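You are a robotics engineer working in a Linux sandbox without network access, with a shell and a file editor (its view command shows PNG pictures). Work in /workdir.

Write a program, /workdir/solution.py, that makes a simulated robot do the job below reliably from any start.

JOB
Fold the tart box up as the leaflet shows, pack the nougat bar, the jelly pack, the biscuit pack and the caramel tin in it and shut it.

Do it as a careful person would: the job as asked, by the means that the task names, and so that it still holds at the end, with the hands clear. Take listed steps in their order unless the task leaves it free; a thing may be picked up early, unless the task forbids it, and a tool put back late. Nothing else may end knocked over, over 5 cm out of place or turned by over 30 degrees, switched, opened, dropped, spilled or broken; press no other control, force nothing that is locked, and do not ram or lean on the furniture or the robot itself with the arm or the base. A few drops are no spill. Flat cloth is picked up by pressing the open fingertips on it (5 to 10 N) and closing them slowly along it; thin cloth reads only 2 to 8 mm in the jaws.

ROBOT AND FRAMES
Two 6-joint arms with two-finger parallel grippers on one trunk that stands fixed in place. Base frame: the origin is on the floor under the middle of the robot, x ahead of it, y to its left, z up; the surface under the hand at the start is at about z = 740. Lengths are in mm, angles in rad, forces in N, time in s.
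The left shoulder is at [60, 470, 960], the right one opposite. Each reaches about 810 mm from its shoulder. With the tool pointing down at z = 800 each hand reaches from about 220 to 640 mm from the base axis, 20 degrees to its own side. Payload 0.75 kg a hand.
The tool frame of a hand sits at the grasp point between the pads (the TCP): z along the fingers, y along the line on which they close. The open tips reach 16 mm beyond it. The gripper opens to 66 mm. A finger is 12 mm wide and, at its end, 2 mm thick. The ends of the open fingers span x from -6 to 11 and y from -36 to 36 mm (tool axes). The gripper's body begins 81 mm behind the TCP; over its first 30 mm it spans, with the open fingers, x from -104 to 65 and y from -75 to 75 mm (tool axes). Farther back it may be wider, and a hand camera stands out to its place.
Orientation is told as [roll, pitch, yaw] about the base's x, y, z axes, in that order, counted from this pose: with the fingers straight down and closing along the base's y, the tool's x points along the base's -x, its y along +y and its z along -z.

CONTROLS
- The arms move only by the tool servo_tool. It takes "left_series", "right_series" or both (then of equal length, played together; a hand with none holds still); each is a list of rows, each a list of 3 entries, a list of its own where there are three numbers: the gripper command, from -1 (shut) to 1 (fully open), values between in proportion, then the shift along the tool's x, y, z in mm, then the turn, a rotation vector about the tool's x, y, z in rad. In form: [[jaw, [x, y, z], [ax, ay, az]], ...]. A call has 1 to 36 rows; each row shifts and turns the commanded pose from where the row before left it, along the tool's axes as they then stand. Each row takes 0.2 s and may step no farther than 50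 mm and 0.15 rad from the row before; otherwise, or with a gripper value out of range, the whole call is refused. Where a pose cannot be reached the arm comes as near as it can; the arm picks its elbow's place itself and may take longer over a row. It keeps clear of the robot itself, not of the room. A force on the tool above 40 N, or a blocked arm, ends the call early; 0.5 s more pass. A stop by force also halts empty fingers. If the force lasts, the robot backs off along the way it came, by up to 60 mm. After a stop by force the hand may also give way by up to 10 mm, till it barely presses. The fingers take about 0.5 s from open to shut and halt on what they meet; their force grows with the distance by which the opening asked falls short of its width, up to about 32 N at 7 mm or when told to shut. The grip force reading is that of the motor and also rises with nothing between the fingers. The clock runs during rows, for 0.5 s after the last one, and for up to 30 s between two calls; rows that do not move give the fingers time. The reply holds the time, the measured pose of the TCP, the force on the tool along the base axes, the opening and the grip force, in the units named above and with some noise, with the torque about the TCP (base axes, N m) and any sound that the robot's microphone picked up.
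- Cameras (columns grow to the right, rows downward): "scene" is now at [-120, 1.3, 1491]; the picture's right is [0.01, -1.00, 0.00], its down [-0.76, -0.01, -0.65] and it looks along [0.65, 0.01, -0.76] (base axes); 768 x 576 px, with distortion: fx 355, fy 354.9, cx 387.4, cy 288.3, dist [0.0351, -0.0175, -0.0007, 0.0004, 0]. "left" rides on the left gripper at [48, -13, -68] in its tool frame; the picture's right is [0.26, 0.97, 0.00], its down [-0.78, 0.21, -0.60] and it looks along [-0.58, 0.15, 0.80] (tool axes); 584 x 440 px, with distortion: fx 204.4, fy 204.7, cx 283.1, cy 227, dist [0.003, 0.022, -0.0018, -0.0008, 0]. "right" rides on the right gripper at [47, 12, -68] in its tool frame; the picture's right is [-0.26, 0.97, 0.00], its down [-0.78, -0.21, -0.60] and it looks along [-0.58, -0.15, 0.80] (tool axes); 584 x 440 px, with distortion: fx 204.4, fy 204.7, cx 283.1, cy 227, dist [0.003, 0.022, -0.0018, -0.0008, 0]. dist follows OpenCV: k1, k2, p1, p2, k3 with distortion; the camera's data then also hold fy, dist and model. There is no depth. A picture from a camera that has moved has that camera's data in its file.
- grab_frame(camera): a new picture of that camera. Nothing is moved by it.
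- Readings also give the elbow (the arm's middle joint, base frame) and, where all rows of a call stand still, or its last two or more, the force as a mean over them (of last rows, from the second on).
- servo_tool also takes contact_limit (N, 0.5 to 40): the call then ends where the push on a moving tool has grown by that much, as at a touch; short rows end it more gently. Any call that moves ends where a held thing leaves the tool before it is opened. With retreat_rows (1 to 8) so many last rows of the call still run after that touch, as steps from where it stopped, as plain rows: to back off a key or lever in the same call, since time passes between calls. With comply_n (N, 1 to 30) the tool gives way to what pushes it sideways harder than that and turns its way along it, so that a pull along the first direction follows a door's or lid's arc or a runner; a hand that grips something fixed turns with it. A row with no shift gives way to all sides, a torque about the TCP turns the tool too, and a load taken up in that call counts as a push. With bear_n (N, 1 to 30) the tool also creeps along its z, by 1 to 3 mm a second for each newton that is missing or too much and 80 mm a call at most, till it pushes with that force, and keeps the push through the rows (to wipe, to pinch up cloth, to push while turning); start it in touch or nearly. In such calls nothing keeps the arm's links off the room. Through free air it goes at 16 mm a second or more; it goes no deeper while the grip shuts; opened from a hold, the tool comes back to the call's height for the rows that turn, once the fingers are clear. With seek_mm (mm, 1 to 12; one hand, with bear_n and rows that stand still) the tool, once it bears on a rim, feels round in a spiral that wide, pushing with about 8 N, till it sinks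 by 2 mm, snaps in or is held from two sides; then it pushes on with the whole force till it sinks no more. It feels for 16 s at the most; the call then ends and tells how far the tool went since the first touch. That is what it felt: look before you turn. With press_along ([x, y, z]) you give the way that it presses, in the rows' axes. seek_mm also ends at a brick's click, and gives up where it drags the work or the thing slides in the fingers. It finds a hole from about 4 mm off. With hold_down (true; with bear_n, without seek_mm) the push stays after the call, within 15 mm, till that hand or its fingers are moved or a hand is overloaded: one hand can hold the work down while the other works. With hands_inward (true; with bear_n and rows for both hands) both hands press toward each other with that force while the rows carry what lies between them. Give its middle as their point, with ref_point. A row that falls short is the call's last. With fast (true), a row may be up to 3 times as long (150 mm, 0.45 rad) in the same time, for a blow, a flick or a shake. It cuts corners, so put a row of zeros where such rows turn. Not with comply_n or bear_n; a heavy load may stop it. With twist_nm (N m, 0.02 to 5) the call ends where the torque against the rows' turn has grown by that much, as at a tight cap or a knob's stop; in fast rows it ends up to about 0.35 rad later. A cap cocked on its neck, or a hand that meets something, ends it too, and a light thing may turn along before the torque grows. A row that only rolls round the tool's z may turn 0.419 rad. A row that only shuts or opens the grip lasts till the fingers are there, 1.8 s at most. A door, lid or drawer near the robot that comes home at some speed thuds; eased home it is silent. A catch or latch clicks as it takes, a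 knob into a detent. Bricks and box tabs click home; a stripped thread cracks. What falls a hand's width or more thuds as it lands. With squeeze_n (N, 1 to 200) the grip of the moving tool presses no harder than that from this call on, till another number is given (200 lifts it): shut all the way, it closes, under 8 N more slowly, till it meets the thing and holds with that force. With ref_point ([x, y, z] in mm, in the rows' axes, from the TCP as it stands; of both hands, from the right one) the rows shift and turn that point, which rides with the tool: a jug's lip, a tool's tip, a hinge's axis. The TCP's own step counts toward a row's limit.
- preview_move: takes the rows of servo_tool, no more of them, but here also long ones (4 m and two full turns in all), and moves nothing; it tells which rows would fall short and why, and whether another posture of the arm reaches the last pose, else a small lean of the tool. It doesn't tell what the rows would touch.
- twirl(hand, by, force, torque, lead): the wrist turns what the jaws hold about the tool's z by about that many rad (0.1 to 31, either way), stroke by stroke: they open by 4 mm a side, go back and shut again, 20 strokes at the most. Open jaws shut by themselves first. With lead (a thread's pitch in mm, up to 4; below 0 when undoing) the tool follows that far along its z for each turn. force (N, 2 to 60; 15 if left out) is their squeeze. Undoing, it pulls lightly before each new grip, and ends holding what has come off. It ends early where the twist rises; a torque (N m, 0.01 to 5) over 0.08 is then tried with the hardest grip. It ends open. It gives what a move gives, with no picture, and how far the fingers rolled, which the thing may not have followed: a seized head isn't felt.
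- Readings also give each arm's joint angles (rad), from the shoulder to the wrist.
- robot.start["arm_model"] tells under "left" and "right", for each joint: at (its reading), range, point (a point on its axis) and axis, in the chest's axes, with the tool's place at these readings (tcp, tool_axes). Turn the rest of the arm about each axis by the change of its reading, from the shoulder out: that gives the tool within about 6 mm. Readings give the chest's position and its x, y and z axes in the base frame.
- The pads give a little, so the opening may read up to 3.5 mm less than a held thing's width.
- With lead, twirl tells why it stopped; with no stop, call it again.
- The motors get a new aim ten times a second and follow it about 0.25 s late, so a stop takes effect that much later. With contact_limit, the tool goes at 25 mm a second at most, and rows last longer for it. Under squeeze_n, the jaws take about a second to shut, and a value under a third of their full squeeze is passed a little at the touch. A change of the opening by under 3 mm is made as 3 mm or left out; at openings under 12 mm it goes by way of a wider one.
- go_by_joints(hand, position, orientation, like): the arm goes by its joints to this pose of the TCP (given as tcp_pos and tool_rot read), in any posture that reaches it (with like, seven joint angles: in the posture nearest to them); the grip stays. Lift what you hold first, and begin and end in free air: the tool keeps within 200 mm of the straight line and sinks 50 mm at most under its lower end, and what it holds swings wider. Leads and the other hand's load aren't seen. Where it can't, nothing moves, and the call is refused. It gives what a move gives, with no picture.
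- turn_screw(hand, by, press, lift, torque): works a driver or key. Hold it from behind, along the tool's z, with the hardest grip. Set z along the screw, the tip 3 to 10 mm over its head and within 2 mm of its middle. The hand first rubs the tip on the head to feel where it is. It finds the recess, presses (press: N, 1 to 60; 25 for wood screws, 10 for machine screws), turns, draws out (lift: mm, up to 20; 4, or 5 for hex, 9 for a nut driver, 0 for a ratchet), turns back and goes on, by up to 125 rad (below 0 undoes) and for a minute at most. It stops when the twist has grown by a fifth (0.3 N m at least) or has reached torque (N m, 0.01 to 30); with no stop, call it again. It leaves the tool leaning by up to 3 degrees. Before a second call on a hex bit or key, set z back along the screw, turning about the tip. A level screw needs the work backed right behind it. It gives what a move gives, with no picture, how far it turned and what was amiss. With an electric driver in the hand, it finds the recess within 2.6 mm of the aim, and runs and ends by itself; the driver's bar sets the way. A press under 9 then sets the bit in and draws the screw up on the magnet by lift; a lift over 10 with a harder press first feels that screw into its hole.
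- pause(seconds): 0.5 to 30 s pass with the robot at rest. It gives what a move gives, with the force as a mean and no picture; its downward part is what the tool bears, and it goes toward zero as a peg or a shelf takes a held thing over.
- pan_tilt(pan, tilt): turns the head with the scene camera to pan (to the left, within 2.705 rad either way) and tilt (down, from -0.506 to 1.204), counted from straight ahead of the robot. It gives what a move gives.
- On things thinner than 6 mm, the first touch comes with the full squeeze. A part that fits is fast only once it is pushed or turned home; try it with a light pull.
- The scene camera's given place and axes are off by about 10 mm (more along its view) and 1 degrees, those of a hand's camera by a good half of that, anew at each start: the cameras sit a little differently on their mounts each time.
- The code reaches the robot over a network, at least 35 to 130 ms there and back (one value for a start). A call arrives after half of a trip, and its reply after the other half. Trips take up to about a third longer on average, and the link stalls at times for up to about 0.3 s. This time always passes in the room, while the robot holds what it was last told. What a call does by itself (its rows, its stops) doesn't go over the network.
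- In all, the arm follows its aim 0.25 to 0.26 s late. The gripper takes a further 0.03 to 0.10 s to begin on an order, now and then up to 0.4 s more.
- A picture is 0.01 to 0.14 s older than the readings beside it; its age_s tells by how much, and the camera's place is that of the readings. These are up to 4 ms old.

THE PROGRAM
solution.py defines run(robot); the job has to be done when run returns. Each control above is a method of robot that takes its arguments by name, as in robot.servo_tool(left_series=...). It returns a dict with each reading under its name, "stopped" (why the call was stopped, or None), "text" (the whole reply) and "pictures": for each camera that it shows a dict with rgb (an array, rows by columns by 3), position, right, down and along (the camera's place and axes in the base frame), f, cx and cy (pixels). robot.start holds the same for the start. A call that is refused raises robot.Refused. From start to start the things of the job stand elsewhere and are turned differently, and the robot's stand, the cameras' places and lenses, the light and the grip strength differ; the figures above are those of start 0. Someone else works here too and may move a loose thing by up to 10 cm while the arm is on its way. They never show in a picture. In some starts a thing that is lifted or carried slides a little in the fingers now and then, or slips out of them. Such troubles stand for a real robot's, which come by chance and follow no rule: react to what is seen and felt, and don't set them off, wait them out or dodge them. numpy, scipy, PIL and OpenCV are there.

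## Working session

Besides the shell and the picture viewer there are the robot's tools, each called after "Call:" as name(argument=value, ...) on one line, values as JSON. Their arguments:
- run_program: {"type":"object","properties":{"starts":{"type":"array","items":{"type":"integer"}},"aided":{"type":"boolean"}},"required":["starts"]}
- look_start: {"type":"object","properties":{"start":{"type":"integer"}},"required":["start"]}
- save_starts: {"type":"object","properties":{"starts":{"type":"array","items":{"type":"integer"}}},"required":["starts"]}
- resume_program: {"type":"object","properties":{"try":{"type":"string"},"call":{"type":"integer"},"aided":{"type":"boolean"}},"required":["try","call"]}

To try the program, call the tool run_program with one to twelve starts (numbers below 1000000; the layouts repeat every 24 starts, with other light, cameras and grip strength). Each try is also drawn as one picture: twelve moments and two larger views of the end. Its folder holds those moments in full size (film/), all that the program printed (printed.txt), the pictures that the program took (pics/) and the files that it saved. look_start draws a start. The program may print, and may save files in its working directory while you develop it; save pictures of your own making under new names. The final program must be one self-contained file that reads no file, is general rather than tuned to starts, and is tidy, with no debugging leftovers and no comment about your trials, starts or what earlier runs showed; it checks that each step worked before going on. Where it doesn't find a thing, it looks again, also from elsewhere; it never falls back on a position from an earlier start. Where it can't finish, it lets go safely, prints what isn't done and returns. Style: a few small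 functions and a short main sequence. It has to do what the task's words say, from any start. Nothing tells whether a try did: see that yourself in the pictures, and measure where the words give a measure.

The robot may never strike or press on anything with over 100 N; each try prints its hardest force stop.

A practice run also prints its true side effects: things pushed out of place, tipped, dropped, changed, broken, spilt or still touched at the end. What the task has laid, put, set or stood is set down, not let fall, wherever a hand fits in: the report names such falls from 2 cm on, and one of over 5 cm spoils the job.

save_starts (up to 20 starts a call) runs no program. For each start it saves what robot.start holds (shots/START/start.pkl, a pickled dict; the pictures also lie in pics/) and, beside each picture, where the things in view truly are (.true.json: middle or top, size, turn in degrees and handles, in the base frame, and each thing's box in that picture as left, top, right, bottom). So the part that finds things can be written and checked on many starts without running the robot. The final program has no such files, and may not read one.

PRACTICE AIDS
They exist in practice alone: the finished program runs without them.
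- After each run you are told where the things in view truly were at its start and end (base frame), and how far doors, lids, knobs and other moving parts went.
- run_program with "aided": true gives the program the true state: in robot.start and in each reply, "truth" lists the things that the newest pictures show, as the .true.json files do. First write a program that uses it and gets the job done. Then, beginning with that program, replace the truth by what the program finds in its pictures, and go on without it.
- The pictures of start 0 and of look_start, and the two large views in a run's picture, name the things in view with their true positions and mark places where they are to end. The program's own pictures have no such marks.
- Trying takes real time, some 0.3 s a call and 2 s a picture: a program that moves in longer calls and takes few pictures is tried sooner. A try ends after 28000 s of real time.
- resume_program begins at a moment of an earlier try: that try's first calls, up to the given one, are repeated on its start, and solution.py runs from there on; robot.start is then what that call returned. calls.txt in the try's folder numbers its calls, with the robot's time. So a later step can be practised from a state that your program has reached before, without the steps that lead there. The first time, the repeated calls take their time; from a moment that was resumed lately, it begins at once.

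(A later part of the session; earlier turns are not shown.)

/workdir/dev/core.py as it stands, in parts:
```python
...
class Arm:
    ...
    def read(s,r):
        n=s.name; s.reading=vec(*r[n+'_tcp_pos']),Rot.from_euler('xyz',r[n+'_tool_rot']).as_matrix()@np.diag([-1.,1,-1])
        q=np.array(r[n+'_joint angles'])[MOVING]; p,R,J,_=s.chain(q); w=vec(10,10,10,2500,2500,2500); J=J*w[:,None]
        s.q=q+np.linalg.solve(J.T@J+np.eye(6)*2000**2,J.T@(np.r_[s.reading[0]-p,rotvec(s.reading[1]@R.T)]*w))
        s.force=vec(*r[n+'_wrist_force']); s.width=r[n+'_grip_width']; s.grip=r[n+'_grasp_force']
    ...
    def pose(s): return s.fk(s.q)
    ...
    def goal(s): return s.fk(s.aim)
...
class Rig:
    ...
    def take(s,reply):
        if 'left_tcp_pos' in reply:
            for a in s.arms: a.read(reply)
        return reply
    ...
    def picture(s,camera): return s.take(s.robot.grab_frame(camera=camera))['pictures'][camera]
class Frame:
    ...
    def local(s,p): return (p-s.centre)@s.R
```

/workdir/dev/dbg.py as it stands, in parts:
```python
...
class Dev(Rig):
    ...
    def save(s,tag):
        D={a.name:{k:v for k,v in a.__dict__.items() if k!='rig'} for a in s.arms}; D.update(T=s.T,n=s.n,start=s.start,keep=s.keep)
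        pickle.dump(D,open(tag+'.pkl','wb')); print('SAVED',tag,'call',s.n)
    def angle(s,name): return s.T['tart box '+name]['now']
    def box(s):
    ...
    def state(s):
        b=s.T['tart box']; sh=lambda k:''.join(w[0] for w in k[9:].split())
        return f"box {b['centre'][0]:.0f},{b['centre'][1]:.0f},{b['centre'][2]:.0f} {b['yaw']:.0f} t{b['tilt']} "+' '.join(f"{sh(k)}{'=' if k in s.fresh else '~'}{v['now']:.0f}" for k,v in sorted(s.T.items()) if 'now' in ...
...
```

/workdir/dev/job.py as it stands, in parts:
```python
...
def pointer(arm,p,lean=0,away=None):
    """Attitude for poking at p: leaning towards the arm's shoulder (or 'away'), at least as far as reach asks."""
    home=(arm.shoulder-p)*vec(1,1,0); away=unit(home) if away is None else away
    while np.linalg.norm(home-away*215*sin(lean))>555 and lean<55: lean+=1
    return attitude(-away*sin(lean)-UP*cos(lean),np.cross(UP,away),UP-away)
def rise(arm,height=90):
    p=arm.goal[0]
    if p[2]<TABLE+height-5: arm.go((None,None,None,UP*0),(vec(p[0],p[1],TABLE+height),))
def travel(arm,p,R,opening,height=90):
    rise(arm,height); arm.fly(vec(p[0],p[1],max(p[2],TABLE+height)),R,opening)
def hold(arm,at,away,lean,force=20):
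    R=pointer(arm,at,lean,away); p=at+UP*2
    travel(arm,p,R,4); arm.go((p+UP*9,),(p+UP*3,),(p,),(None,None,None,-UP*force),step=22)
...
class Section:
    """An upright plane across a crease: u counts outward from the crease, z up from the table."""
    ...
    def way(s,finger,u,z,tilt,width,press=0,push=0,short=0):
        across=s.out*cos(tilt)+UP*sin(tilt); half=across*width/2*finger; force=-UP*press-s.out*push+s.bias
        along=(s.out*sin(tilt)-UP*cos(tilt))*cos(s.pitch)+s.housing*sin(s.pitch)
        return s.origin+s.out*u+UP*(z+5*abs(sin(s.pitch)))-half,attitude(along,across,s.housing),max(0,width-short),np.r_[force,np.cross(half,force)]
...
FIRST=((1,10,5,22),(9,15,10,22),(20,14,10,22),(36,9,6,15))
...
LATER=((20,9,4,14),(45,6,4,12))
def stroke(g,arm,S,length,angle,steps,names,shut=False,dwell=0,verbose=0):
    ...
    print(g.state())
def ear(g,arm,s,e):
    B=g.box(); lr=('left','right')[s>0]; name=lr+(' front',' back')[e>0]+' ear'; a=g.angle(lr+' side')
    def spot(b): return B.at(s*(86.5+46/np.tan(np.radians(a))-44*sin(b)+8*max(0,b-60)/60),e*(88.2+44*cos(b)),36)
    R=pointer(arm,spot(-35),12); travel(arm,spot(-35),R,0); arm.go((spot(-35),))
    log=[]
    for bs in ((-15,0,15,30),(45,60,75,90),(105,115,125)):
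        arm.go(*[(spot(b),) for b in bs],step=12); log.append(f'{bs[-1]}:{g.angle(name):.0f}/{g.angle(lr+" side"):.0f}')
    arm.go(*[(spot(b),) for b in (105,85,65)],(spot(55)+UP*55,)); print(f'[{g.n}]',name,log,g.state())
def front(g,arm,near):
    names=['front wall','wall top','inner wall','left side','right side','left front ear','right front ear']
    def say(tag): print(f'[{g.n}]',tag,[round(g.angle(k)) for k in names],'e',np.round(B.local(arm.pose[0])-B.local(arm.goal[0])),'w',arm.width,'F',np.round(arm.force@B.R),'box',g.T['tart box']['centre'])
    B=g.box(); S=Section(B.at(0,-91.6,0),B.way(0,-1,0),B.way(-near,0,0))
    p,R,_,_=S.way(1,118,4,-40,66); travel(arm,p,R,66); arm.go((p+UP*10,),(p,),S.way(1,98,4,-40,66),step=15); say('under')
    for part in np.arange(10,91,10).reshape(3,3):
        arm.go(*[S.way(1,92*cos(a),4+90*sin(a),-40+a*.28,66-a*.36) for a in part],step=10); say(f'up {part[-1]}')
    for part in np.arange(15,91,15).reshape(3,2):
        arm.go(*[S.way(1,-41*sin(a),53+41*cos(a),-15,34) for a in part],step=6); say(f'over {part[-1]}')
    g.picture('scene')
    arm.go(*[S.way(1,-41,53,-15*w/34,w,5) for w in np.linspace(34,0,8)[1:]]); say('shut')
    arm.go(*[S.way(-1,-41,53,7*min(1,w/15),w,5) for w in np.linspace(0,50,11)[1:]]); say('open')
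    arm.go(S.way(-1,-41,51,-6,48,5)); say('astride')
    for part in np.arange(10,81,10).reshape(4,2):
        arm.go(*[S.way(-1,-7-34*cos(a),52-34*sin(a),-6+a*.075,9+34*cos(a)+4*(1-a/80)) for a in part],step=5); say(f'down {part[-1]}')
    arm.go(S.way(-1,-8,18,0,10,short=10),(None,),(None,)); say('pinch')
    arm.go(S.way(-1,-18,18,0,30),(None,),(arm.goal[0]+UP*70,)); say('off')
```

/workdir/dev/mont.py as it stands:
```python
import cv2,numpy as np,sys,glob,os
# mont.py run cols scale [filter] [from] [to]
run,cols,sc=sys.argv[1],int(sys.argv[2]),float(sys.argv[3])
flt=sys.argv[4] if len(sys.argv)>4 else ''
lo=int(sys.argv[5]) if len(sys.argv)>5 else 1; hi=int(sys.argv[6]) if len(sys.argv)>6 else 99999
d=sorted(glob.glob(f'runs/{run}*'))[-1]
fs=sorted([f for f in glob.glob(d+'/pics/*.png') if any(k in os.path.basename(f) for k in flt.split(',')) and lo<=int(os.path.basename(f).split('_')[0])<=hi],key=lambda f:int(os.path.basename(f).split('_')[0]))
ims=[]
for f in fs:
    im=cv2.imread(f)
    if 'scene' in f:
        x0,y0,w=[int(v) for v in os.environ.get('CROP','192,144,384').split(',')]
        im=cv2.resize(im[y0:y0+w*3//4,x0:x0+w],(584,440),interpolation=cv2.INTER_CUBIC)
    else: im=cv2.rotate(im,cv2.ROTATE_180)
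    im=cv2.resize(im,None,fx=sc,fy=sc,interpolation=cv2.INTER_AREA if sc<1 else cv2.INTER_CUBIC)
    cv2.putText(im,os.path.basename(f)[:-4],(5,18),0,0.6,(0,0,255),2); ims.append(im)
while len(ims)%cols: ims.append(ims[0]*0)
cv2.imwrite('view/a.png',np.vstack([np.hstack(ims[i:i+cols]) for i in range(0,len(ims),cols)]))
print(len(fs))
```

View /workdir/runs/050_start21/film.png

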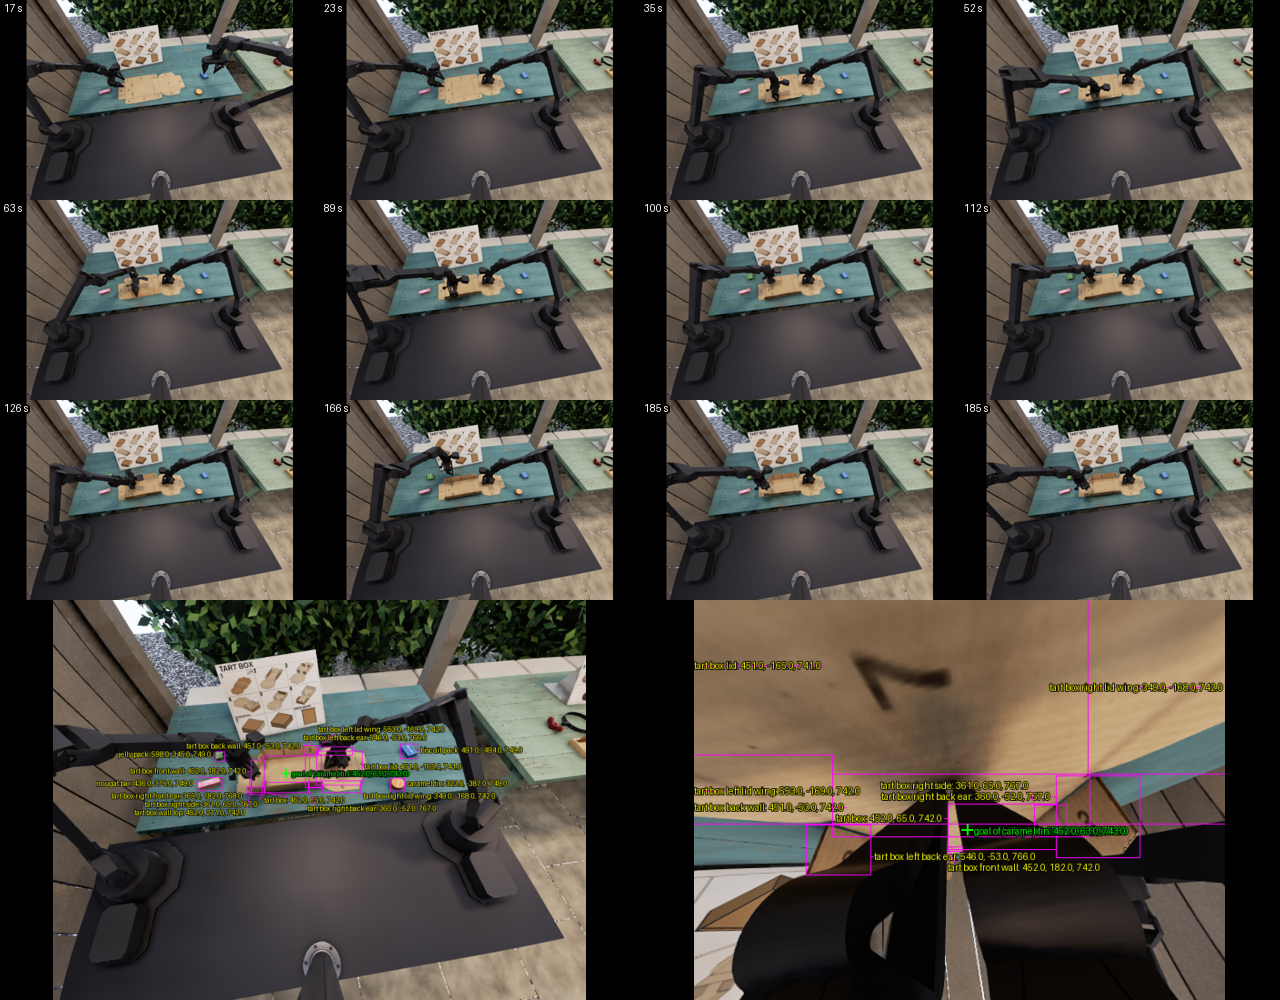

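```bash
cd /workdir; python3 - <<'EOF'
s=open('dev/job.py').read()
i=s.index('def ear('); j=s.index('def front(')
s=s[:i]+'''def ear(g,arm,s,e,top=140,dwell=0):
    B=g.box(); lr=('left','right')[s>0]; name=lr+(' front',' back')[e>0]+' ear'
    def spot(b): return B.at(s*(88-47*sin(b)+4*cos(b)),e*(88.2+47*cos(b)+4*sin(b)),13)
    R=pointer(arm,spot(-25),40,B.way(0,e,0)); travel(arm,spot(-25),R,0); arm.go((spot(-25),))
    log=[]
    for bs in ((-10,0,15,30),(45,60,75,90),np.linspace(90,top,5)[1:]):
        arm.go(*[(spot(b),) for b in bs],step=12); g.picture('scene'); log.append(f'{bs[-1]}:{g.angle(name):.0f}/{g.angle(lr+" side"):.0f}')
    if dwell: g.take(g.robot.pause(seconds=dwell))
    arm.go(*[(spot(b),) for b in (120,100,80,60)],(spot(50)+UP*70,)); print(f'[{g.n}]',name,log,g.state())
'''+s[j:]
open('dev/job.py','w').write(s)
EOF
cat > solution.py <<'EOF'
import sys; sys.path.insert(0,'/workdir/dev')
from job import *
def run(robot):
    g=Dev(robot,resume=('050','sides')); F,H=g.left,g.right; B=g.box()
    ear(g,F,-1,-1); ear(g,F,1,-1,dwell=10); rise(F); g.picture('scene'); g.save('ears')
EOF
```

```text
(no output)
```

Call:
resume_program(try="050_start21", call=57, aided=true)

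```text
start 21: the program ran to its end; ended at 203 s after 22 calls; force stops 0; side effects: tart box lid is still touched; picture: runs/051_start21/film.png
truly, at the start (base frame, mm): tart box middle [459.0, 6.0, 741.0], turned -170.0 degrees; nougat bar middle [436.0, 375.0, 749.0], turned -77.0 degrees; tart box inside top [459.0, 4.0, 743.0], turned -170.0 degrees; jelly pack middle [598.0, 345.0, 749.0], turned -168.0 degrees; biscuit pack middle [491.0, -494.0, 749.0], turned -168.0 degrees; caramel tin middle [323.0, -387.0, 749.0], turned 152.0 degrees; tart box right back ear middle [368.0, -128.0, 741.0], turned to 0.0 degrees (shut 90.0, open 0.0); tart box right front ear middle [328.0, 102.0, 741.0], turned to -0.0 degrees (shut 90.0, open 0.0); tart box right side middle [348.0, -13.0, 741.0], turned to 0.0 degrees (shut 90.0, open 0.0); tart box wall top middle [434.0, 150.0, 741.0], turned to -0.0 degrees (shut 90.0, open 0.0); tart box inner wall middle [429.0, 178.0, 741.0], turned to 0.0 degrees (shut 90.0, open 0.0); tart box front wall middle [439.0, 121.0, 741.0], turned to -0.0 degrees (shut 90.0, open 0.0); tart box right lid wing middle [398.0, -241.0, 741.0], turned to 0.0 degrees (shut 90.0, open 0.0); tart box back wall middle [479.0, -110.0, 741.0], turned to -0.0 degrees (shut 90.0, open 0.0); tart box lid middle [498.0, -220.0, 741.0], turned to 0.0 degrees (shut 90.0, open 0.0); tart box left front ear middle [549.0, 141.0, 741.0], turned to -0.0 degrees (shut 90.0, open 0.0)
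truly, at the end (base frame, mm): tart box middle [436.0, 66.0, 742.0], turned -176.0 degrees; nougat bar middle [436.0, 375.0, 749.0], turned -77.0 degrees; tart box inside top [436.0, 65.0, 743.0], turned -176.0 degrees; jelly pack middle [598.0, 345.0, 749.0], turned -168.0 degrees; biscuit pack middle [491.0, -494.0, 749.0], turned -168.0 degrees; caramel tin middle [323.0, -387.0, 749.0], turned 152.0 degrees; tart box lid middle [452.0, -162.0, 741.0], turned to 0.0 degrees (shut 90.0, open 0.0); tart box back wall middle [444.0, -51.0, 741.0], turned to -0.0 degrees (shut 90.0, open 0.0); tart box right front ear middle [366.0, 153.0, 773.0], turned to 84.2 degrees (shut 90.0, open 0.0); tart box right back ear middle [352.0, -57.0, 766.0], turned to -0.3 degrees (shut 90.0, open 0.0); tart box left back ear middle [538.0, -43.0, 766.0], turned to -0.4 degrees (shut 90.0, open 0.0); tart box front wall middle [428.0, 183.0, 742.0], turned to 0.2 degrees (shut 90.0, open 0.0); tart box right lid wing middle [351.0, -173.0, 742.0], turned to 0.1 degrees (shut 90.0, open 0.0); tart box left lid wing middle [554.0, -158.0, 742.0], turned to 0.2 degrees (shut 90.0, open 0.0); tart box wall top middle [426.0, 212.0, 742.0], turned to 0.0 degrees (shut 90.0, open 0.0); tart box inner wall middle [424.0, 241.0, 742.0], turned to -0.0 degrees (shut 90.0, open 0.0)
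truly, parts that move: tart box right back ear turns from 90 (shut) to 0 (open) degrees: 0 at the start, -0.3 to 0 on the way, -0.3 at the end; tart box right front ear turns from 90 (shut) to 0 (open) degrees: -0 at the start, -0.3 to 141.7 on the way, 84.2 at the end; tart box right side turns from 90 (shut) to 0 (open) degrees: 0 at the start, 0 to 134.3 on the way, 77.4 at the end; tart box wall top turns from 90 (shut) to 0 (open) degrees: -0 at the start, -0 to 0.1 on the way, 0 at the end; tart box inner wall turns from 90 (shut) to 0 (open) degrees: 0 at the start, 0 to 0 on the way, -0 at the end; tart box front wall turns from 90 (shut) to 0 (open) degrees: -0 at the start, -0 to 0.5 on the way, 0.2 at the end; tart box right lid wing turns from 90 (shut) to 0 (open) degrees: 0 at the start, 0 to 0.1 on the way, 0.1 at the end; tart box back wall turns from 90 (shut) to 0 (open) degrees: -0 at the start, -0 to -0 on the way, -0 at the end
  !! 57 ['taken']
[66] left front ear ['30:36/80', '90:99/80', '140.0:142/77'] box 436,66,742 -176 t0 lfe=72 ls~77 rs~80
[77] right front ear ['30:36/80', '90:97/80', '140.0:142/77'] box 436,66,742 -176 t0 lfe~72 ls~77 rfe=84 rs~77
SAVED ears call 79
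```

```bash
cd /workdir; cat > solution.py <<'EOF'
import sys; sys.path.insert(0,'/workdir/dev')
from job import *
def run(robot):
    g=Dev(robot,resume=('051','ears')); F,H=g.left,g.right; B=g.box()
    hold(F,B.at(0,-20,3),B.way(0,-1,0),35,15)
    ear(g,H,-1,1,dwell=10); ear(g,H,1,1,dwell=10); rise(F); F.fly(B.at(0,-175,90),F.goal[1]); g.picture('scene'); B=g.box()
    hold(H,B.at(0,35,3),B.way(0,1,0),38,22); g.picture('scene'); g.save('ears')
    stroke(g,F,Section(B.at(0,-142.5,0),B.way(0,-1,0),B.way(-1,0,0)),57.2,0,FIRST,['wall top','inner wall']); g.picture('scene'); g.save('inner')
    print(g.state())
    front(g,F,1); g.picture('scene'); print(g.state())
EOF
```

```text
(no output)
```

Call:
resume_program(try="051_start21", call=79, aided=true)

```text
start 21: the program ran to its end; ended at 316 s after 60 calls; force stops 0; side effects: tart box is still touched; tart box inner is still touched; picture: runs/052_start21/film.png
truly, at the start (base frame, mm): tart box middle [459.0, 6.0, 741.0], turned -170.0 degrees; nougat bar middle [436.0, 375.0, 749.0], turned -77.0 degrees; tart box inside top [459.0, 4.0, 743.0], turned -170.0 degrees; jelly pack middle [598.0, 345.0, 749.0], turned -168.0 degrees; biscuit pack middle [491.0, -494.0, 749.0], turned -168.0 degrees; caramel tin middle [323.0, -387.0, 749.0], turned 152.0 degrees; tart box right back ear middle [368.0, -128.0, 741.0], turned to 0.0 degrees (shut 90.0, open 0.0); tart box right front ear middle [328.0, 102.0, 741.0], turned to -0.0 degrees (shut 90.0, open 0.0); tart box right side middle [348.0, -13.0, 741.0], turned to 0.0 degrees (shut 90.0, open 0.0); tart box wall top middle [434.0, 150.0, 741.0], turned to -0.0 degrees (shut 90.0, open 0.0); tart box inner wall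 middle [429.0, 178.0, 741.0], turned to 0.0 degrees (shut 90.0, open 0.0); tart box front wall middle [439.0, 121.0, 741.0], turned to -0.0 degrees (shut 90.0, open 0.0); tart box right lid wing middle [398.0, -241.0, 741.0], turned to 0.0 degrees (shut 90.0, open 0.0); tart box back wall middle [479.0, -110.0, 741.0], turned to -0.0 degrees (shut 90.0, open 0.0); tart box lid middle [498.0, -220.0, 741.0], turned to 0.0 degrees (shut 90.0, open 0.0); tart box left front ear middle [549.0, 141.0, 741.0], turned to -0.0 degrees (shut 90.0, open 0.0)
truly, at the end (base frame, mm): tart box middle [436.0, 63.0, 741.0], turned -176.0 degrees; nougat bar middle [436.0, 375.0, 749.0], turned -77.0 degrees; tart box inside top [436.0, 62.0, 743.0], turned -176.0 degrees; jelly pack middle [598.0, 345.0, 749.0], turned -168.0 degrees; biscuit pack middle [491.0, -494.0, 749.0], turned -168.0 degrees; caramel tin middle [323.0, -387.0, 749.0], turned 152.0 degrees; tart box inner wall middle [430.0, 152.0, 813.0], turned to 49.8 degrees (shut 90.0, open 0.0); tart box wall top middle [429.0, 171.0, 793.0], turned to 17.5 degrees (shut 90.0, open 0.0); tart box front wall middle [430.0, 163.0, 766.0], turned to 71.6 degrees (shut 90.0, open 0.0); tart box back wall middle [444.0, -54.0, 742.0], turned to 0.1 degrees (shut 90.0, open 0.0); tart box left back ear middle [505.0, -23.0, 771.0], turned to 84.4 degrees (shut 90.0, open 0.0); tart box right back ear middle [380.0, -32.0, 771.0], turned to 83.5 degrees (shut 90.0, open 0.0); tart box left front ear middle [492.0, 158.0, 771.0], turned to 85.5 degrees (shut 90.0, open 0.0); tart box right side middle [346.0, 57.0, 767.0], turned to 80.3 degrees (shut 90.0, open 0.0); tart box left side middle [527.0, 70.0, 767.0], turned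 to 80.6 degrees (shut 90.0, open 0.0); tart box right front ear middle [368.0, 150.0, 772.0], turned to 85.4 degrees (shut 90.0, open 0.0)
truly, parts that move: tart box right back ear turns from 90 (shut) to 0 (open) degrees: 0 at the start, -0.3 to 140.7 on the way, 83.5 at the end; tart box right front ear turns from 90 (shut) to 0 (open) degrees: -0 at the start, -0.3 to 141.7 on the way, 85.4 at the end; tart box right side turns from 90 (shut) to 0 (open) degrees: 0 at the start, 0 to 90.2 on the way, 80.3 at the end; tart box wall top turns from 90 (shut) to 0 (open) degrees: -0 at the start, -0 to 32.5 on the way, 17.5 at the end; tart box inner wall turns from 90 (shut) to 0 (open) degrees: 0 at the start, 0 to 83.5 on the way, 49.8 at the end; tart box front wall turns from 90 (shut) to 0 (open) degrees: -0 at the start, -0.1 to 96.6 on the way, 71.6 at the end; tart box right lid wing turns from 90 (shut) to 0 (open) degrees: 0 at the start, 0 to 0.1 on the way, 0.1 at the end; tart box back wall turns from 90 (shut) to 0 (open) degrees: -0 at the start, -0 to 0.1 on the way, 0.1 at the end
  !! 79 ['taken']
[92] left back ear ['30:32/87', '90:94/80', '140.0:142/77'] box 436,66,741 -176 t0 lbe=84 lfe=72 ls=72 rfe=84 rs=77
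[103] right back ear ['30:35/90', '90:94/80', '140.0:140/77'] box 436,67,741 -176 t0 lbe=84 lfe=72 ls=72 rbe=84 rfe=84 rs=77
SAVED ears call 110
[118] p0 0 w56 g5 d0 | 1:2+2 w55 g9 d0 b-0 | 9:6+7 w55 g16 d0 b-0 | 20:11+13 w55 g15 d1 b-0 | 36:15+27 w52 g7 d0 b-0 -> 0+8
SAVED inner call 119
box 436,66,741 -176 t0 iw=8 lbe=84 lfe=72 ls=72 rbe=84 rfe=84 rs=77
[122] under [2, 1, 10, 72, 77, 72, 84] e [-1.  1.  3.] w 64.5 F [ 6. -5.  3.] box [436.0, 65.0, 741.0]
[123] up 30 [22, 8, 17, 72, 77, 72, 84] e [0. 1. 0.] w 55.9 F [ 1. -1. -7.] box [436.0, 65.0, 741.0]
[124] up 60 [50, 8, 18, 72, 77, 73, 84] e [ 0. -1.  1.] w 44.7 F [ 8. -8.  0.] box [436.0, 65.0, 741.0]
[125] up 90 [80, 8, 17, 72, 77, 86, 87] e [ 1. -1.  1.] w 33.3 F [ 8. -9. -0.] box [436.0, 65.0, 741.0]
[126] over 30 [92, 9, 19, 72, 77, 96, 98] e [ 1. -1.  3.] w 33.3 F [  7. -10.   2.] box [436.0, 65.0, 741.0]
[127] over 60 [95, 25, 26, 72, 77, 107, 117] e [1. 2. 6.] w 33.3 F [ 8. -9.  5.] box [436.0, 65.0, 741.0]
[128] over 90 [97, 32, 38, 75, 76, 115, 126] e [ 0.  4. 15.] w 33.8 F [ 12. -15.  18.] box [436.0, 65.0, 741.0]
[130] shut [90, 32, 42, 76, 76, 101, 101] e [-11.  -5.  17.] w 0.0 F [  9. -23.  17.] box [436.0, 64.0, 741.0]
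[131] open [93, 30, 48, 78, 78, 105, 105] e [-10.  -3.  12.] w 49.7 F [-14.  10.   7.] box [436.0, 64.0, 741.0]
[132] astride [93, 30, 50, 78, 78, 106, 106] e [-8. -3. 13.] w 49.4 F [-11.   3.   7.] box [436.0, 64.0, 741.0]
[133] down 20 [93, 28, 58, 79, 79, 106, 106] e [-7.  1. 20.] w 42.1 F [ 14. -21.  21.] box [436.0, 64.0, 741.0]
[134] down 40 [93, 27, 63, 80, 80, 105, 106] e [-7.  6. 28.] w 36.1 F [ 10. -14.  23.] box [436.0, 64.0, 741.0]
[135] down 60 [93, 21, 72, 80, 80, 104, 104] e [-7. 10. 34.] w 32.5 F [  8. -10.  27.] box [436.0, 64.0, 741.0]
[136] down 80 [92, 15, 81, 80, 80, 103, 103] e [-7. 13. 38.] w 28.1 F [10. -9. 31.] box [436.0, 63.0, 741.0]
[137] pinch [92, 14, 84, 81, 81, 102, 102] e [-7. 13. 38.] w 25.0 F [ 11. -10.  35.] box [436.0, 63.0, 741.0]
[138] off [72, 18, 50, 81, 80, 86, 86] e [-2. -0.  1.] w 30.4 F [ 2. -2. -5.] box [436.0, 63.0, 741.0]
box 436,63,741 -176 t0 fw=72 iw=50 lbe=84 lfe=86 ls=81 rbe=84 rfe=85 rs=80 wt~18
```

```bash
cd /workdir; rm -f view/a.png; CROP=270,170,200 python3 dev/mont.py 052 3 0.7 scene 136 999; ls runs/052_start21/pics | grep png | tail -8
```

```text
5
127_scene.png
129_scene.png
131_scene.png
137_scene.png
141_scene.png
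151_scene.png
162_scene.png
172_scene.png
```

View /workdir/view/a.png

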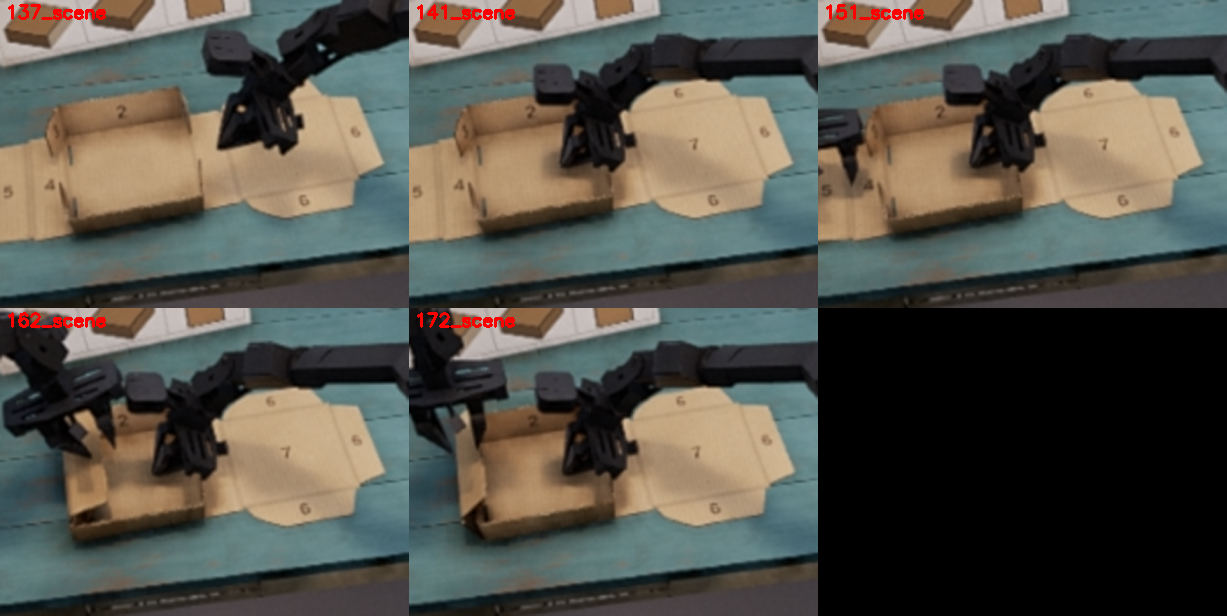

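```bash
cd /workdir; python3 - <<'EOF'
s=open('dev/job.py').read()
j=s.index('def front(')
s=s[:j]+'''def front(g,arm,near):
    names=['front wall','wall top','inner wall','left side','right side','left front ear','right front ear']
    def say(tag): print(f'[{g.n}]',tag,[round(g.angle(k)) for k in names],'e',np.round(B.local(arm.pose[0])-B.local(arm.goal[0]))[1:],'w',arm.width,'F',np.round(arm.force@B.R)[1:],'box',g.T['tart box']['centre'][:2])
    B=g.box(); S=Section(B.at(0,-91.6,0),B.way(0,-1,0),B.way(-near,0,0))
    p,R,_,_=S.way(1,118,3,-42,0); travel(arm,p,R,0); arm.go((p+UP*10,),(p,),S.way(1,101,3,-42,0),step=15); say('under')
    for part in ((8,16,24,32),(42,52,62,72)):
        arm.go(*[S.way(-1,100*cos(a)+2,3+100*sin(a),-42+a*.17,0) for a in part],step=10); say(f'up {part[-1]}')
    for u,z in ((10,99),(-8,91),(-18,82),(-23,72),(-25,63)):
        arm.go(S.way(-1,u,z,-30,0),step=6); say(f'over {u,z}')
    g.picture('scene')
    arm.go(*[S.way(-1,-25,63,-30+30*min(1,w/20),w,5) for w in np.linspace(0,50,11)[1:]]); say('open')
    arm.go(S.way(-1,-26,60,-25,50,5),S.way(-1,-27,58,-22,35,5)); say('astride')
    for part in np.arange(0,81,10).reshape(3,3):
        arm.go(*[S.way(-1,-7-24*cos(a),52-27*sin(a),-15+a*.2,(9+24*cos(a))/cos(-15+a*.2),5) for a in part],step=5); say(f'down {part[-1]}')
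    arm.go(S.way(-1,-8,18,0,10,short=10),(None,),(None,)); say('pinch')
    arm.go(S.way(-1,-18,18,0,30),(None,),(arm.goal[0]+UP*70,)); say('off')
'''
open('dev/job.py','w').write(s)
EOF
cat > solution.py <<'EOF'
import sys; sys.path.insert(0,'/workdir/dev')
from job import *
def run(robot):
    g=Dev(robot,resume=('052','inner')); F,H=g.left,g.right; B=g.box()
    front(g,F,1); g.picture('scene'); print(g.state())
EOF
```

```text
(no output)
```

Call:
resume_program(try="052_start21", call=119, aided=true)

```text
start 21: the program crashed; ended at 311 s after 15 calls; force stops 1, the hardest at 40 N; side effects: tart box is still touched; tart box inner is still touched; picture: runs/053_start21/film.png
truly, at the start (base frame, mm): tart box middle [459.0, 6.0, 741.0], turned -170.0 degrees; nougat bar middle [436.0, 375.0, 749.0], turned -77.0 degrees; tart box inside top [459.0, 4.0, 743.0], turned -170.0 degrees; jelly pack middle [598.0, 345.0, 749.0], turned -168.0 degrees; biscuit pack middle [491.0, -494.0, 749.0], turned -168.0 degrees; caramel tin middle [323.0, -387.0, 749.0], turned 152.0 degrees; tart box right back ear middle [368.0, -128.0, 741.0], turned to 0.0 degrees (shut 90.0, open 0.0); tart box right front ear middle [328.0, 102.0, 741.0], turned to -0.0 degrees (shut 90.0, open 0.0); tart box right side middle [348.0, -13.0, 741.0], turned to 0.0 degrees (shut 90.0, open 0.0); tart box wall top middle [434.0, 150.0, 741.0], turned to -0.0 degrees (shut 90.0, open 0.0); tart box inner wall middle [429.0, 178.0, 741.0], turned to 0.0 degrees (shut 90.0, open 0.0); tart box front wall middle [439.0, 121.0, 741.0], turned to -0.0 degrees (shut 90.0, open 0.0); tart box right lid wing middle [398.0, -241.0, 741.0], turned to 0.0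 degrees (shut 90.0, open 0.0); tart box back wall middle [479.0, -110.0, 741.0], turned to -0.0 degrees (shut 90.0, open 0.0); tart box lid middle [498.0, -220.0, 741.0], turned to 0.0 degrees (shut 90.0, open 0.0); tart box left front ear middle [549.0, 141.0, 741.0], turned to -0.0 degrees (shut 90.0, open 0.0)
truly, at the end (base frame, mm): tart box middle [436.0, 64.0, 741.0], turned -176.0 degrees; nougat bar middle [436.0, 375.0, 749.0], turned -77.0 degrees; tart box inside top [436.0, 63.0, 743.0], turned -176.0 degrees; jelly pack middle [598.0, 345.0, 749.0], turned -168.0 degrees; biscuit pack middle [491.0, -494.0, 749.0], turned -168.0 degrees; caramel tin middle [323.0, -387.0, 749.0], turned 152.0 degrees; tart box wall top middle [431.0, 150.0, 794.0], turned to 51.3 degrees (shut 90.0, open 0.0); tart box inner wall middle [432.0, 122.0, 799.0], turned to 29.4 degrees (shut 90.0, open 0.0); tart box front wall middle [430.0, 154.0, 767.0], turned to 93.4 degrees (shut 90.0, open 0.0); tart box left front ear middle [495.0, 145.0, 771.0], turned to 113.5 degrees (shut 90.0, open 0.0); tart box right front ear middle [367.0, 137.0, 771.0], turned to 113.4 degrees (shut 90.0, open 0.0); tart box back wall middle [444.0, -53.0, 742.0], turned to 0.0 degrees (shut 90.0, open 0.0); tart box left back ear middle [505.0, -22.0, 771.0], turned to 84.4 degrees (shut 90.0, open 0.0); tart box right back ear middle [380.0, -31.0, 771.0], turned to 83.5 degrees (shut 90.0, open 0.0); tart box right side middle [346.0, 58.0, 767.0], turned to 80.8 degrees (shut 90.0, open 0.0); tart box left side middle [527.0, 70.0, 767.0], turned to 80.8 degrees (shut 90.0, open 0.0)
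truly, parts that move: tart box right back ear turns from 90 (shut) to 0 (open) degrees: 0 at the start, -0.3 to 140.7 on the way, 83.5 at the end; tart box right front ear turns from 90 (shut) to 0 (open) degrees: -0 at the start, -0 to 116.6 on the way, 113.4 at the end; tart box right side turns from 90 (shut) to 0 (open) degrees: 0 at the start, 0 to 90.2 on the way, 80.8 at the end; tart box wall top turns from 90 (shut) to 0 (open) degrees: -0 at the start, -1 to 51.3 on the way, 51.3 at the end; tart box inner wall turns from 90 (shut) to 0 (open) degrees: 0 at the start, 0 to 29.6 on the way, 29.4 at the end; tart box front wall turns from 90 (shut) to 0 (open) degrees: -0 at the start, -0.1 to 95.1 on the way, 93.4 at the end; tart box right lid wing turns from 90 (shut) to 0 (open) degrees: 0 at the start, 0 to 0.1 on the way, 0.1 at the end; tart box back wall turns from 90 (shut) to 0 (open) degrees: -0 at the start, -0 to -0 on the way, 0 at the end
  !! 119 ['taken']
[122] under [0, -1, 6, 72, 77, 72, 84] e [-5.  0.] w 0.0 F [-13.   5.] box [436.0, 65.0]
[123] up 32 [19, 10, 21, 72, 77, 72, 84] e [1. 1.] w 0.0 F [-5. -5.] box [436.0, 65.0]
[124] up 72 [58, 10, 20, 72, 77, 77, 84] e [0. 2.] w 0.0 F [-7.  0.] box [436.0, 65.0]
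[125] over (10, 99) [73, 9, 19, 72, 77, 83, 85] e [0. 1.] w 0.0 F [-8.  2.] box [436.0, 65.0]
[126] over (-8, 91) [86, 8, 17, 72, 77, 88, 88] e [-1.  2.] w 0.0 F [-6.  3.] box [436.0, 65.0]
[127] over (-18, 82) [93, 10, 19, 72, 77, 98, 102] e [1. 4.] w 0.0 F [-7.  5.] box [436.0, 65.0]
[128] over (-23, 72) [95, 16, 25, 72, 77, 105, 112] e [2. 7.] w 0.0 F [-7.  7.] box [436.0, 65.0]
[129] over (-25, 63) [95, 25, 26, 72, 77, 107, 117] e [ 5. 12.] w 0.0 F [2. 9.] box [436.0, 65.0]
[131] open [94, 38, 24, 76, 76, 108, 107] e [1. 5.] w 49.9 F [9. 3.] box [436.0, 65.0]
[132] astride [94, 45, 26, 78, 78, 111, 111] e [0. 6.] w 35.1 F [-8. 12.] box [436.0, 65.0]
[133] down 20 [94, 48, 30, 80, 80, 113, 113] e [-0. 18.] w 30.2 F [-21.  26.] box [436.0, 65.0]
  !! 134 ['stopped in row 3 (left hand): the force on the tool passed its limit at 40 N (the readings are from after the stop); the commanded pose is now the measured one']
Traceback (most recent call last):
  File "solution.py", line 5, in run
    front(g,F,1); g.picture('scene'); print(g.state())
    ~~~~~^^^^^^^
  File "/workdir/dev/job.py", line 95, in front
    arm.go(*[S.way(-1,-7-24*cos(a),52-27*sin(a),-15+a*.2,(9+24*cos(a))/cos(-15+a*.2),5) for a in part],step=5); say(f'down {part[-1]}')
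    ~~~~~~^^^^^^^^^^^^^^^^^^^^^^^^^^^^^^^^^^^^^^^^^^^^^^^^^^^^^^^^^^^^^^^^^^^^^^^^^^^^^^^^^^^^^^^^^^^^^^^^^^^^
  File "/workdir/dev/core.py", line 96, in go
    def go(s,*ways,step=30,angle=6,**options): return s.rig.play({s:s.line(ways,step,angle)},**options)
                                                      ~~~~~~~~~~^^^^^^^^^^^^^^^^^^^^^^^^^^^^^^^^^^^^^^^
  File "/workdir/dev/core.py", line 112, in play
    raise Failed(reply['stopped'] or 'a pose was out of reach')
core.Failed: stopped in row 3 (left hand): the force on the tool passed its limit at 40 N (the readings are from after the stop); the commanded pose is now the measured one
```

```bash
cd /workdir; python3 - <<'EOF'
s=open('dev/job.py').read()
j=s.index('def front(')
s=s[:j]+'''def crease(g,arm,near):
    for k in range(6):
        B=g.box(); a,b=g.angle('wall top'),g.angle('inner wall'); u,z=7*cos(a)+50.2*cos(a+b),7*sin(a)+50.2*sin(a+b); angle=np.degrees(np.arctan2(z,u))
        if a+b>66 or k>1 and a+b<2: break
        stroke(g,arm,Section(B.at(0,-142.5,0),B.way(0,-1,0),B.way(-near,0,0)),np.hypot(u,z),angle,FIRST if angle<10 else LATER,['wall top','inner wall'],angle>27,8)
    print(g.state())
'''+s[j:]
open('dev/job.py','w').write(s)
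EOF
cat > solution.py <<'EOF'
import sys; sys.path.insert(0,'/workdir/dev')
from job import *
def run(robot):
    g=Dev(robot,resume=('050','sides')); F,H=g.left,g.right; B=g.box()
    ear(g,F,-1,-1,110,3); ear(g,F,1,-1,110,3)
    hold(F,B.at(0,-20,3),B.way(0,-1,0),35,15)
    ear(g,H,-1,1,132,8); ear(g,H,1,1,132,8); B=g.box()
    hold(H,B.at(0,190,3),B.way(0,1,0),35,25); g.picture('scene'); g.save('ears')
    crease(g,F,1); rise(F); g.picture('scene'); g.save('inner')
    print(g.state())
EOF
```

```text
(no output)
```

Call:
resume_program(try="050_start21", call=57, aided=true)

```text
start 21: the program ran to its end; ended at 324 s after 80 calls; force stops 0; side effects: tart box lid is still touched; picture: runs/054_start21/film.png
truly, at the start (base frame, mm): tart box middle [459.0, 6.0, 741.0], turned -170.0 degrees; nougat bar middle [436.0, 375.0, 749.0], turned -77.0 degrees; tart box inside top [459.0, 4.0, 743.0], turned -170.0 degrees; jelly pack middle [598.0, 345.0, 749.0], turned -168.0 degrees; biscuit pack middle [491.0, -494.0, 749.0], turned -168.0 degrees; caramel tin middle [323.0, -387.0, 749.0], turned 152.0 degrees; tart box right back ear middle [368.0, -128.0, 741.0], turned to 0.0 degrees (shut 90.0, open 0.0); tart box right front ear middle [328.0, 102.0, 741.0], turned to -0.0 degrees (shut 90.0, open 0.0); tart box right side middle [348.0, -13.0, 741.0], turned to 0.0 degrees (shut 90.0, open 0.0); tart box wall top middle [434.0, 150.0, 741.0], turned to -0.0 degrees (shut 90.0, open 0.0); tart box inner wall middle [429.0, 178.0, 741.0], turned to 0.0 degrees (shut 90.0, open 0.0); tart box front wall middle [439.0, 121.0, 741.0], turned to -0.0 degrees (shut 90.0, open 0.0); tart box right lid wing middle [398.0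, -241.0, 741.0], turned to 0.0 degrees (shut 90.0, open 0.0); tart box back wall middle [479.0, -110.0, 741.0], turned to -0.0 degrees (shut 90.0, open 0.0); tart box lid middle [498.0, -220.0, 741.0], turned to 0.0 degrees (shut 90.0, open 0.0); tart box left front ear middle [549.0, 141.0, 741.0], turned to -0.0 degrees (shut 90.0, open 0.0)
truly, at the end (base frame, mm): tart box middle [437.0, 65.0, 742.0], turned -176.0 degrees; nougat bar middle [436.0, 375.0, 749.0], turned -77.0 degrees; tart box inside top [437.0, 63.0, 743.0], turned -176.0 degrees; jelly pack middle [598.0, 345.0, 749.0], turned -168.0 degrees; biscuit pack middle [491.0, -494.0, 749.0], turned -168.0 degrees; caramel tin middle [323.0, -387.0, 749.0], turned 152.0 degrees; tart box lid middle [452.0, -164.0, 741.0], turned to 0.0 degrees (shut 90.0, open 0.0); tart box back wall middle [445.0, -52.0, 741.0], turned to -0.0 degrees (shut 90.0, open 0.0); tart box inner wall middle [426.0, 217.0, 767.0], turned to 81.6 degrees (shut 90.0, open 0.0); tart box wall top middle [427.0, 211.0, 742.0], turned to 1.4 degrees (shut 90.0, open 0.0); tart box right lid wing middle [351.0, -174.0, 742.0], turned to 0.1 degrees (shut 90.0, open 0.0); tart box left lid wing middle [554.0, -160.0, 742.0], turned to 0.2 degrees (shut 90.0, open 0.0); tart box front wall middle [429.0, 182.0, 742.0], turned to -0.0 degrees (shut 90.0, open 0.0); tart box right back ear middle [379.0, -33.0, 772.0], turned to 78.8 degrees (shut 90.0, open 0.0); tart box left front ear middle [499.0, 169.0, 774.0], turned to 66.6 degrees (shut 90.0, open 0.0); tart box left back ear middle [511.0, -24.0, 775.0], turned to 79.6 degrees (shut 90.0, open 0.0)
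truly, parts that move: tart box right back ear turns from 90 (shut) to 0 (open) degrees: 0 at the start, -0.3 to 133.8 on the way, 78.8 at the end; tart box right front ear turns from 90 (shut) to 0 (open) degrees: -0 at the start, -0.3 to 116.3 on the way, 66.2 at the end; tart box right side turns from 90 (shut) to 0 (open) degrees: 0 at the start, 0 to 90.3 on the way, 77.6 at the end; tart box wall top turns from 90 (shut) to 0 (open) degrees: -0 at the start, -0 to 14.7 on the way, 1.4 at the end; tart box inner wall turns from 90 (shut) to 0 (open) degrees: 0 at the start, 0 to 137.3 on the way, 81.6 at the end; tart box front wall turns from 90 (shut) to 0 (open) degrees: -0 at the start, -0.1 to 0.2 on the way, -0 at the end; tart box right lid wing turns from 90 (shut) to 0 (open) degrees: 0 at the start, 0 to 0.1 on the way, 0.1 at the end; tart box back wall turns from 90 (shut) to 0 (open) degrees: -0 at the start, -0 to -0 on the way, -0 at the end
  !! 57 ['taken']
[67] left front ear ['30:37/80', '90:98/80', '110.0:116/79'] box 436,66,742 -176 t0 lfe=67 ls~79 rs~80
[78] right front ear ['30:36/80', '90:97/80', '110.0:116/79'] box 436,66,742 -176 t0 lfe~67 ls~79 rfe=66 rs~79
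[92] left back ear ['30:32/87', '90:95/80', '132.0:135/78'] box 436,66,741 -176 t0 lbe=80 lfe=67 ls=72 rfe=66 rs=79
[103] right back ear ['30:35/90', '90:94/80', '132.0:133/78'] box 436,66,741 -176 t0 lbe=80 lfe=67 ls=72 rbe=79 rfe=66 rs=78
SAVED ears call 107
[116] p0 0 w56 g6 d-0 | 1:2+2 w55 g9 d-0 b-0 | 9:6+7 w55 g16 d0 b0 | 20:11+13 w55 g14 d0 b-0 | 36:15+27 w52 g8 d-1 b-0 -> 0+8
[123] p0 7 w57 g9 d2 | 1:1+11 w56 g8 d2 b-0 | 9:4+18 w56 g15 d2 b-0 | 20:8+25 w55 g13 d2 b-0 | 36:12+41 w53 g6 d2 b-0 -> 0+16
[128] p0 14 w54 g7 d2 | 20:8+35 w52 g7 d1 b-0 | 45:5+67 w46 g6 d1 b-0 -> 1+33
[135] p0 30 w53 g0 d8 | 20:10+65 w40 g0 d8 b-0 | 45:10+104 w24 g0 d7 b-0 | shut:0+137 w2 g29 d1 -> 1+82
box 437,65,742 -176 t0 iw=82 lbe~80 lfe=67 ls~72 rbe=79 rfe=66 rs~78 wt=1
SAVED inner call 137
box 437,65,742 -176 t0 iw=82 lbe=80 lfe=67 ls~72 rbe=79 rfe~66 rs~78 wt=1
```

```bash
cd /workdir; cat > solution.py <<'EOF'
import sys; sys.path.insert(0,'/workdir/dev')
from job import *
def press_side(g,arm,s,top,dwell):
    B=g.box(); S=Section(B.at(86.5*s,-40,0),B.way(s,0,0),B.way(0,1,0)); name=('left','right')[s>0]+' side'
    def spot(a): return B.at(s*(86.5+42*cos(a)+5*sin(a)),-50,3+42*sin(a)-5*cos(a))
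    R=pointer(arm,spot(55),30,B.way(0,-1,0)); travel(arm,spot(55),R,0); arm.go((spot(55),))
    arm.go(*[(spot(a),) for a in np.linspace(55,top,9)],step=10); g.picture('scene'); print(name,g.angle(name),arm.force,arm.pose[0]-arm.goal[0]); g.take(g.robot.pause(seconds=dwell))
    arm.go(*[(spot(a),) for a in np.linspace(top,60,6)],step=15); rise(arm)
def run(robot):
    g=Dev(robot,resume=('050','sides')); F,H=g.left,g.right; B=g.box()
    def look(tag): rise(F); F.fly(B.at(0,-260,130),pointer(F,B.at(0,-260,130),10)); g.picture('scene'); print(tag,g.state())
    look('start')
    press_side(g,F,-1,150,15); look('far pressed')
    press_side(g,F,1,150,15); look('near pressed')
    g.take(robot.pause(seconds=30)); look('waited')
    ear(g,F,-1,-1,110,3); look('far ear'); ear(g,F,1,-1,110,3); look('near ear'); g.save('frontears')
EOF
```

```text
(no output)
```

Call:
resume_program(try="050_start21", call=57, aided=true)

```text
start 21: the program ran to its end; ended at 302 s after 49 calls; force stops 0; side effects: tart box lid is still touched; picture: runs/055_start21/film.png
truly, at the start (base frame, mm): tart box middle [459.0, 6.0, 741.0], turned -170.0 degrees; nougat bar middle [436.0, 375.0, 749.0], turned -77.0 degrees; tart box inside top [459.0, 4.0, 743.0], turned -170.0 degrees; jelly pack middle [598.0, 345.0, 749.0], turned -168.0 degrees; biscuit pack middle [491.0, -494.0, 749.0], turned -168.0 degrees; caramel tin middle [323.0, -387.0, 749.0], turned 152.0 degrees; tart box right back ear middle [368.0, -128.0, 741.0], turned to 0.0 degrees (shut 90.0, open 0.0); tart box right front ear middle [328.0, 102.0, 741.0], turned to -0.0 degrees (shut 90.0, open 0.0); tart box right side middle [348.0, -13.0, 741.0], turned to 0.0 degrees (shut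 90.0, open 0.0); tart box wall top middle [434.0, 150.0, 741.0], turned to -0.0 degrees (shut 90.0, open 0.0); tart box inner wall middle [429.0, 178.0, 741.0], turned to 0.0 degrees (shut 90.0, open 0.0); tart box front wall middle [439.0, 121.0, 741.0], turned to -0.0 degrees (shut 90.0, open 0.0); tart box right lid wing middle [398.0, -241.0, 741.0], turned to 0.0 degrees (shut 90.0, open 0.0); tart box back wall middle [479.0, -110.0, 741.0], turned to -0.0 degrees (shut 90.0, open 0.0); tart box lid middle [498.0, -220.0, 741.0], turned to 0.0 degrees (shut 90.0, open 0.0); tart box left front ear middle [549.0, 141.0, 741.0], turned to -0.0 degrees (shut 90.0, open 0.0)
truly, at the end (base frame, mm): tart box middle [436.0, 66.0, 742.0], turned -176.0 degrees; nougat bar middle [436.0, 375.0, 749.0], turned -77.0 degrees; tart box inside top [436.0, 65.0, 743.0], turned -176.0 degrees; jelly pack middle [598.0, 345.0, 749.0], turned -168.0 degrees; biscuit pack middle [491.0, -494.0, 749.0], turned -168.0 degrees; caramel tin middle [323.0, -387.0, 749.0], turned 152.0 degrees; tart box lid middle [452.0, -162.0, 741.0], turned to 0.0 degrees (shut 90.0, open 0.0); tart box back wall middle [444.0, -51.0, 741.0], turned to 0.0 degrees (shut 90.0, open 0.0); tart box right back ear middle [354.0, -56.0, 767.0], turned to -0.3 degrees (shut 90.0, open 0.0); tart box left back ear middle [536.0, -44.0, 766.0], turned to -1.0 degrees (shut 90.0, open 0.0); tart box right lid wing middle [351.0, -173.0, 742.0], turned to 0.1 degrees (shut 90.0, open 0.0); tart box left lid wing middle [554.0, -158.0, 742.0], turned to 0.2 degrees (shut 90.0, open 0.0); tart box lid flap middle [460.0, -269.0, 742.0], turned to 0.0 degrees (shut 90.0, open 0.0); tart box inner wall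 middle [424.0, 241.0, 742.0], turned to 0.0 degrees (shut 90.0, open 0.0); tart box wall top middle [426.0, 212.0, 742.0], turned to 0.1 degrees (shut 90.0, open 0.0); tart box right side middle [346.0, 60.0, 767.0], turned to 82.0 degrees (shut 90.0, open 0.0)
truly, parts that move: tart box right back ear turns from 90 (shut) to 0 (open) degrees: 0 at the start, -9.2 to 0 on the way, -0.3 at the end; tart box right front ear turns from 90 (shut) to 0 (open) degrees: -0 at the start, -8.9 to 116.1 on the way, 66.2 at the end; tart box right side turns from 90 (shut) to 0 (open) degrees: 0 at the start, 0 to 140.4 on the way, 82 at the end; tart box wall top turns from 90 (shut) to 0 (open) degrees: -0 at the start, -0 to 0.1 on the way, 0.1 at the end; tart box inner wall turns from 90 (shut) to 0 (open) degrees: 0 at the start, 0 to 0 on the way, 0 at the end; tart box front wall turns from 90 (shut) to 0 (open) degrees: -0 at the start, -0.2 to 0.2 on the way, -0.2 at the end; tart box right lid wing turns from 90 (shut) to 0 (open) degrees: 0 at the start, 0 to 0.1 on the way, 0.1 at the end; tart box back wall turns from 90 (shut) to 0 (open) degrees: -0 at the start, -0 to -0 on the way, 0 at the end
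  !! 57 ['taken']
start box 436,66,742 -176 t0 ls~80 rs=80
left side 134.7 [13.6 -4.5  0. ] [ 7.  -1.4  7.6]
far pressed box 436,66,742 -176 t0 lbe=-1 lfe~-1 ls=80 rs~80
right side 137.8 [-12.6   6.3   9.2] [-4.7 -5.6  5. ]
near pressed box 436,66,742 -176 t0 lbe=-1 lfe~-1 ls~80 rs=84
waited box 436,66,742 -176 t0 lbe=-1 lfe~-1 ls~80 rs=84
[90] left front ear ['30:34/80', '90:96/80', '110.0:115/79'] box 436,66,742 -176 t0 lbe=-1 lfe=66 ls~79 rs~84
far ear box 436,66,742 -176 t0 lbe=-1 lfe~66 ls~79 rs=84
[103] right front ear ['30:33/84', '90:96/84', '110.0:116/82'] box 436,66,742 -176 t0 lbe=-1 lfe~66 ls~79 rfe=66 rs~82
near ear box 436,66,742 -176 t0 lbe=-1 lfe~66 ls~79 rfe~66 rs=82
SAVED frontears call 106
```

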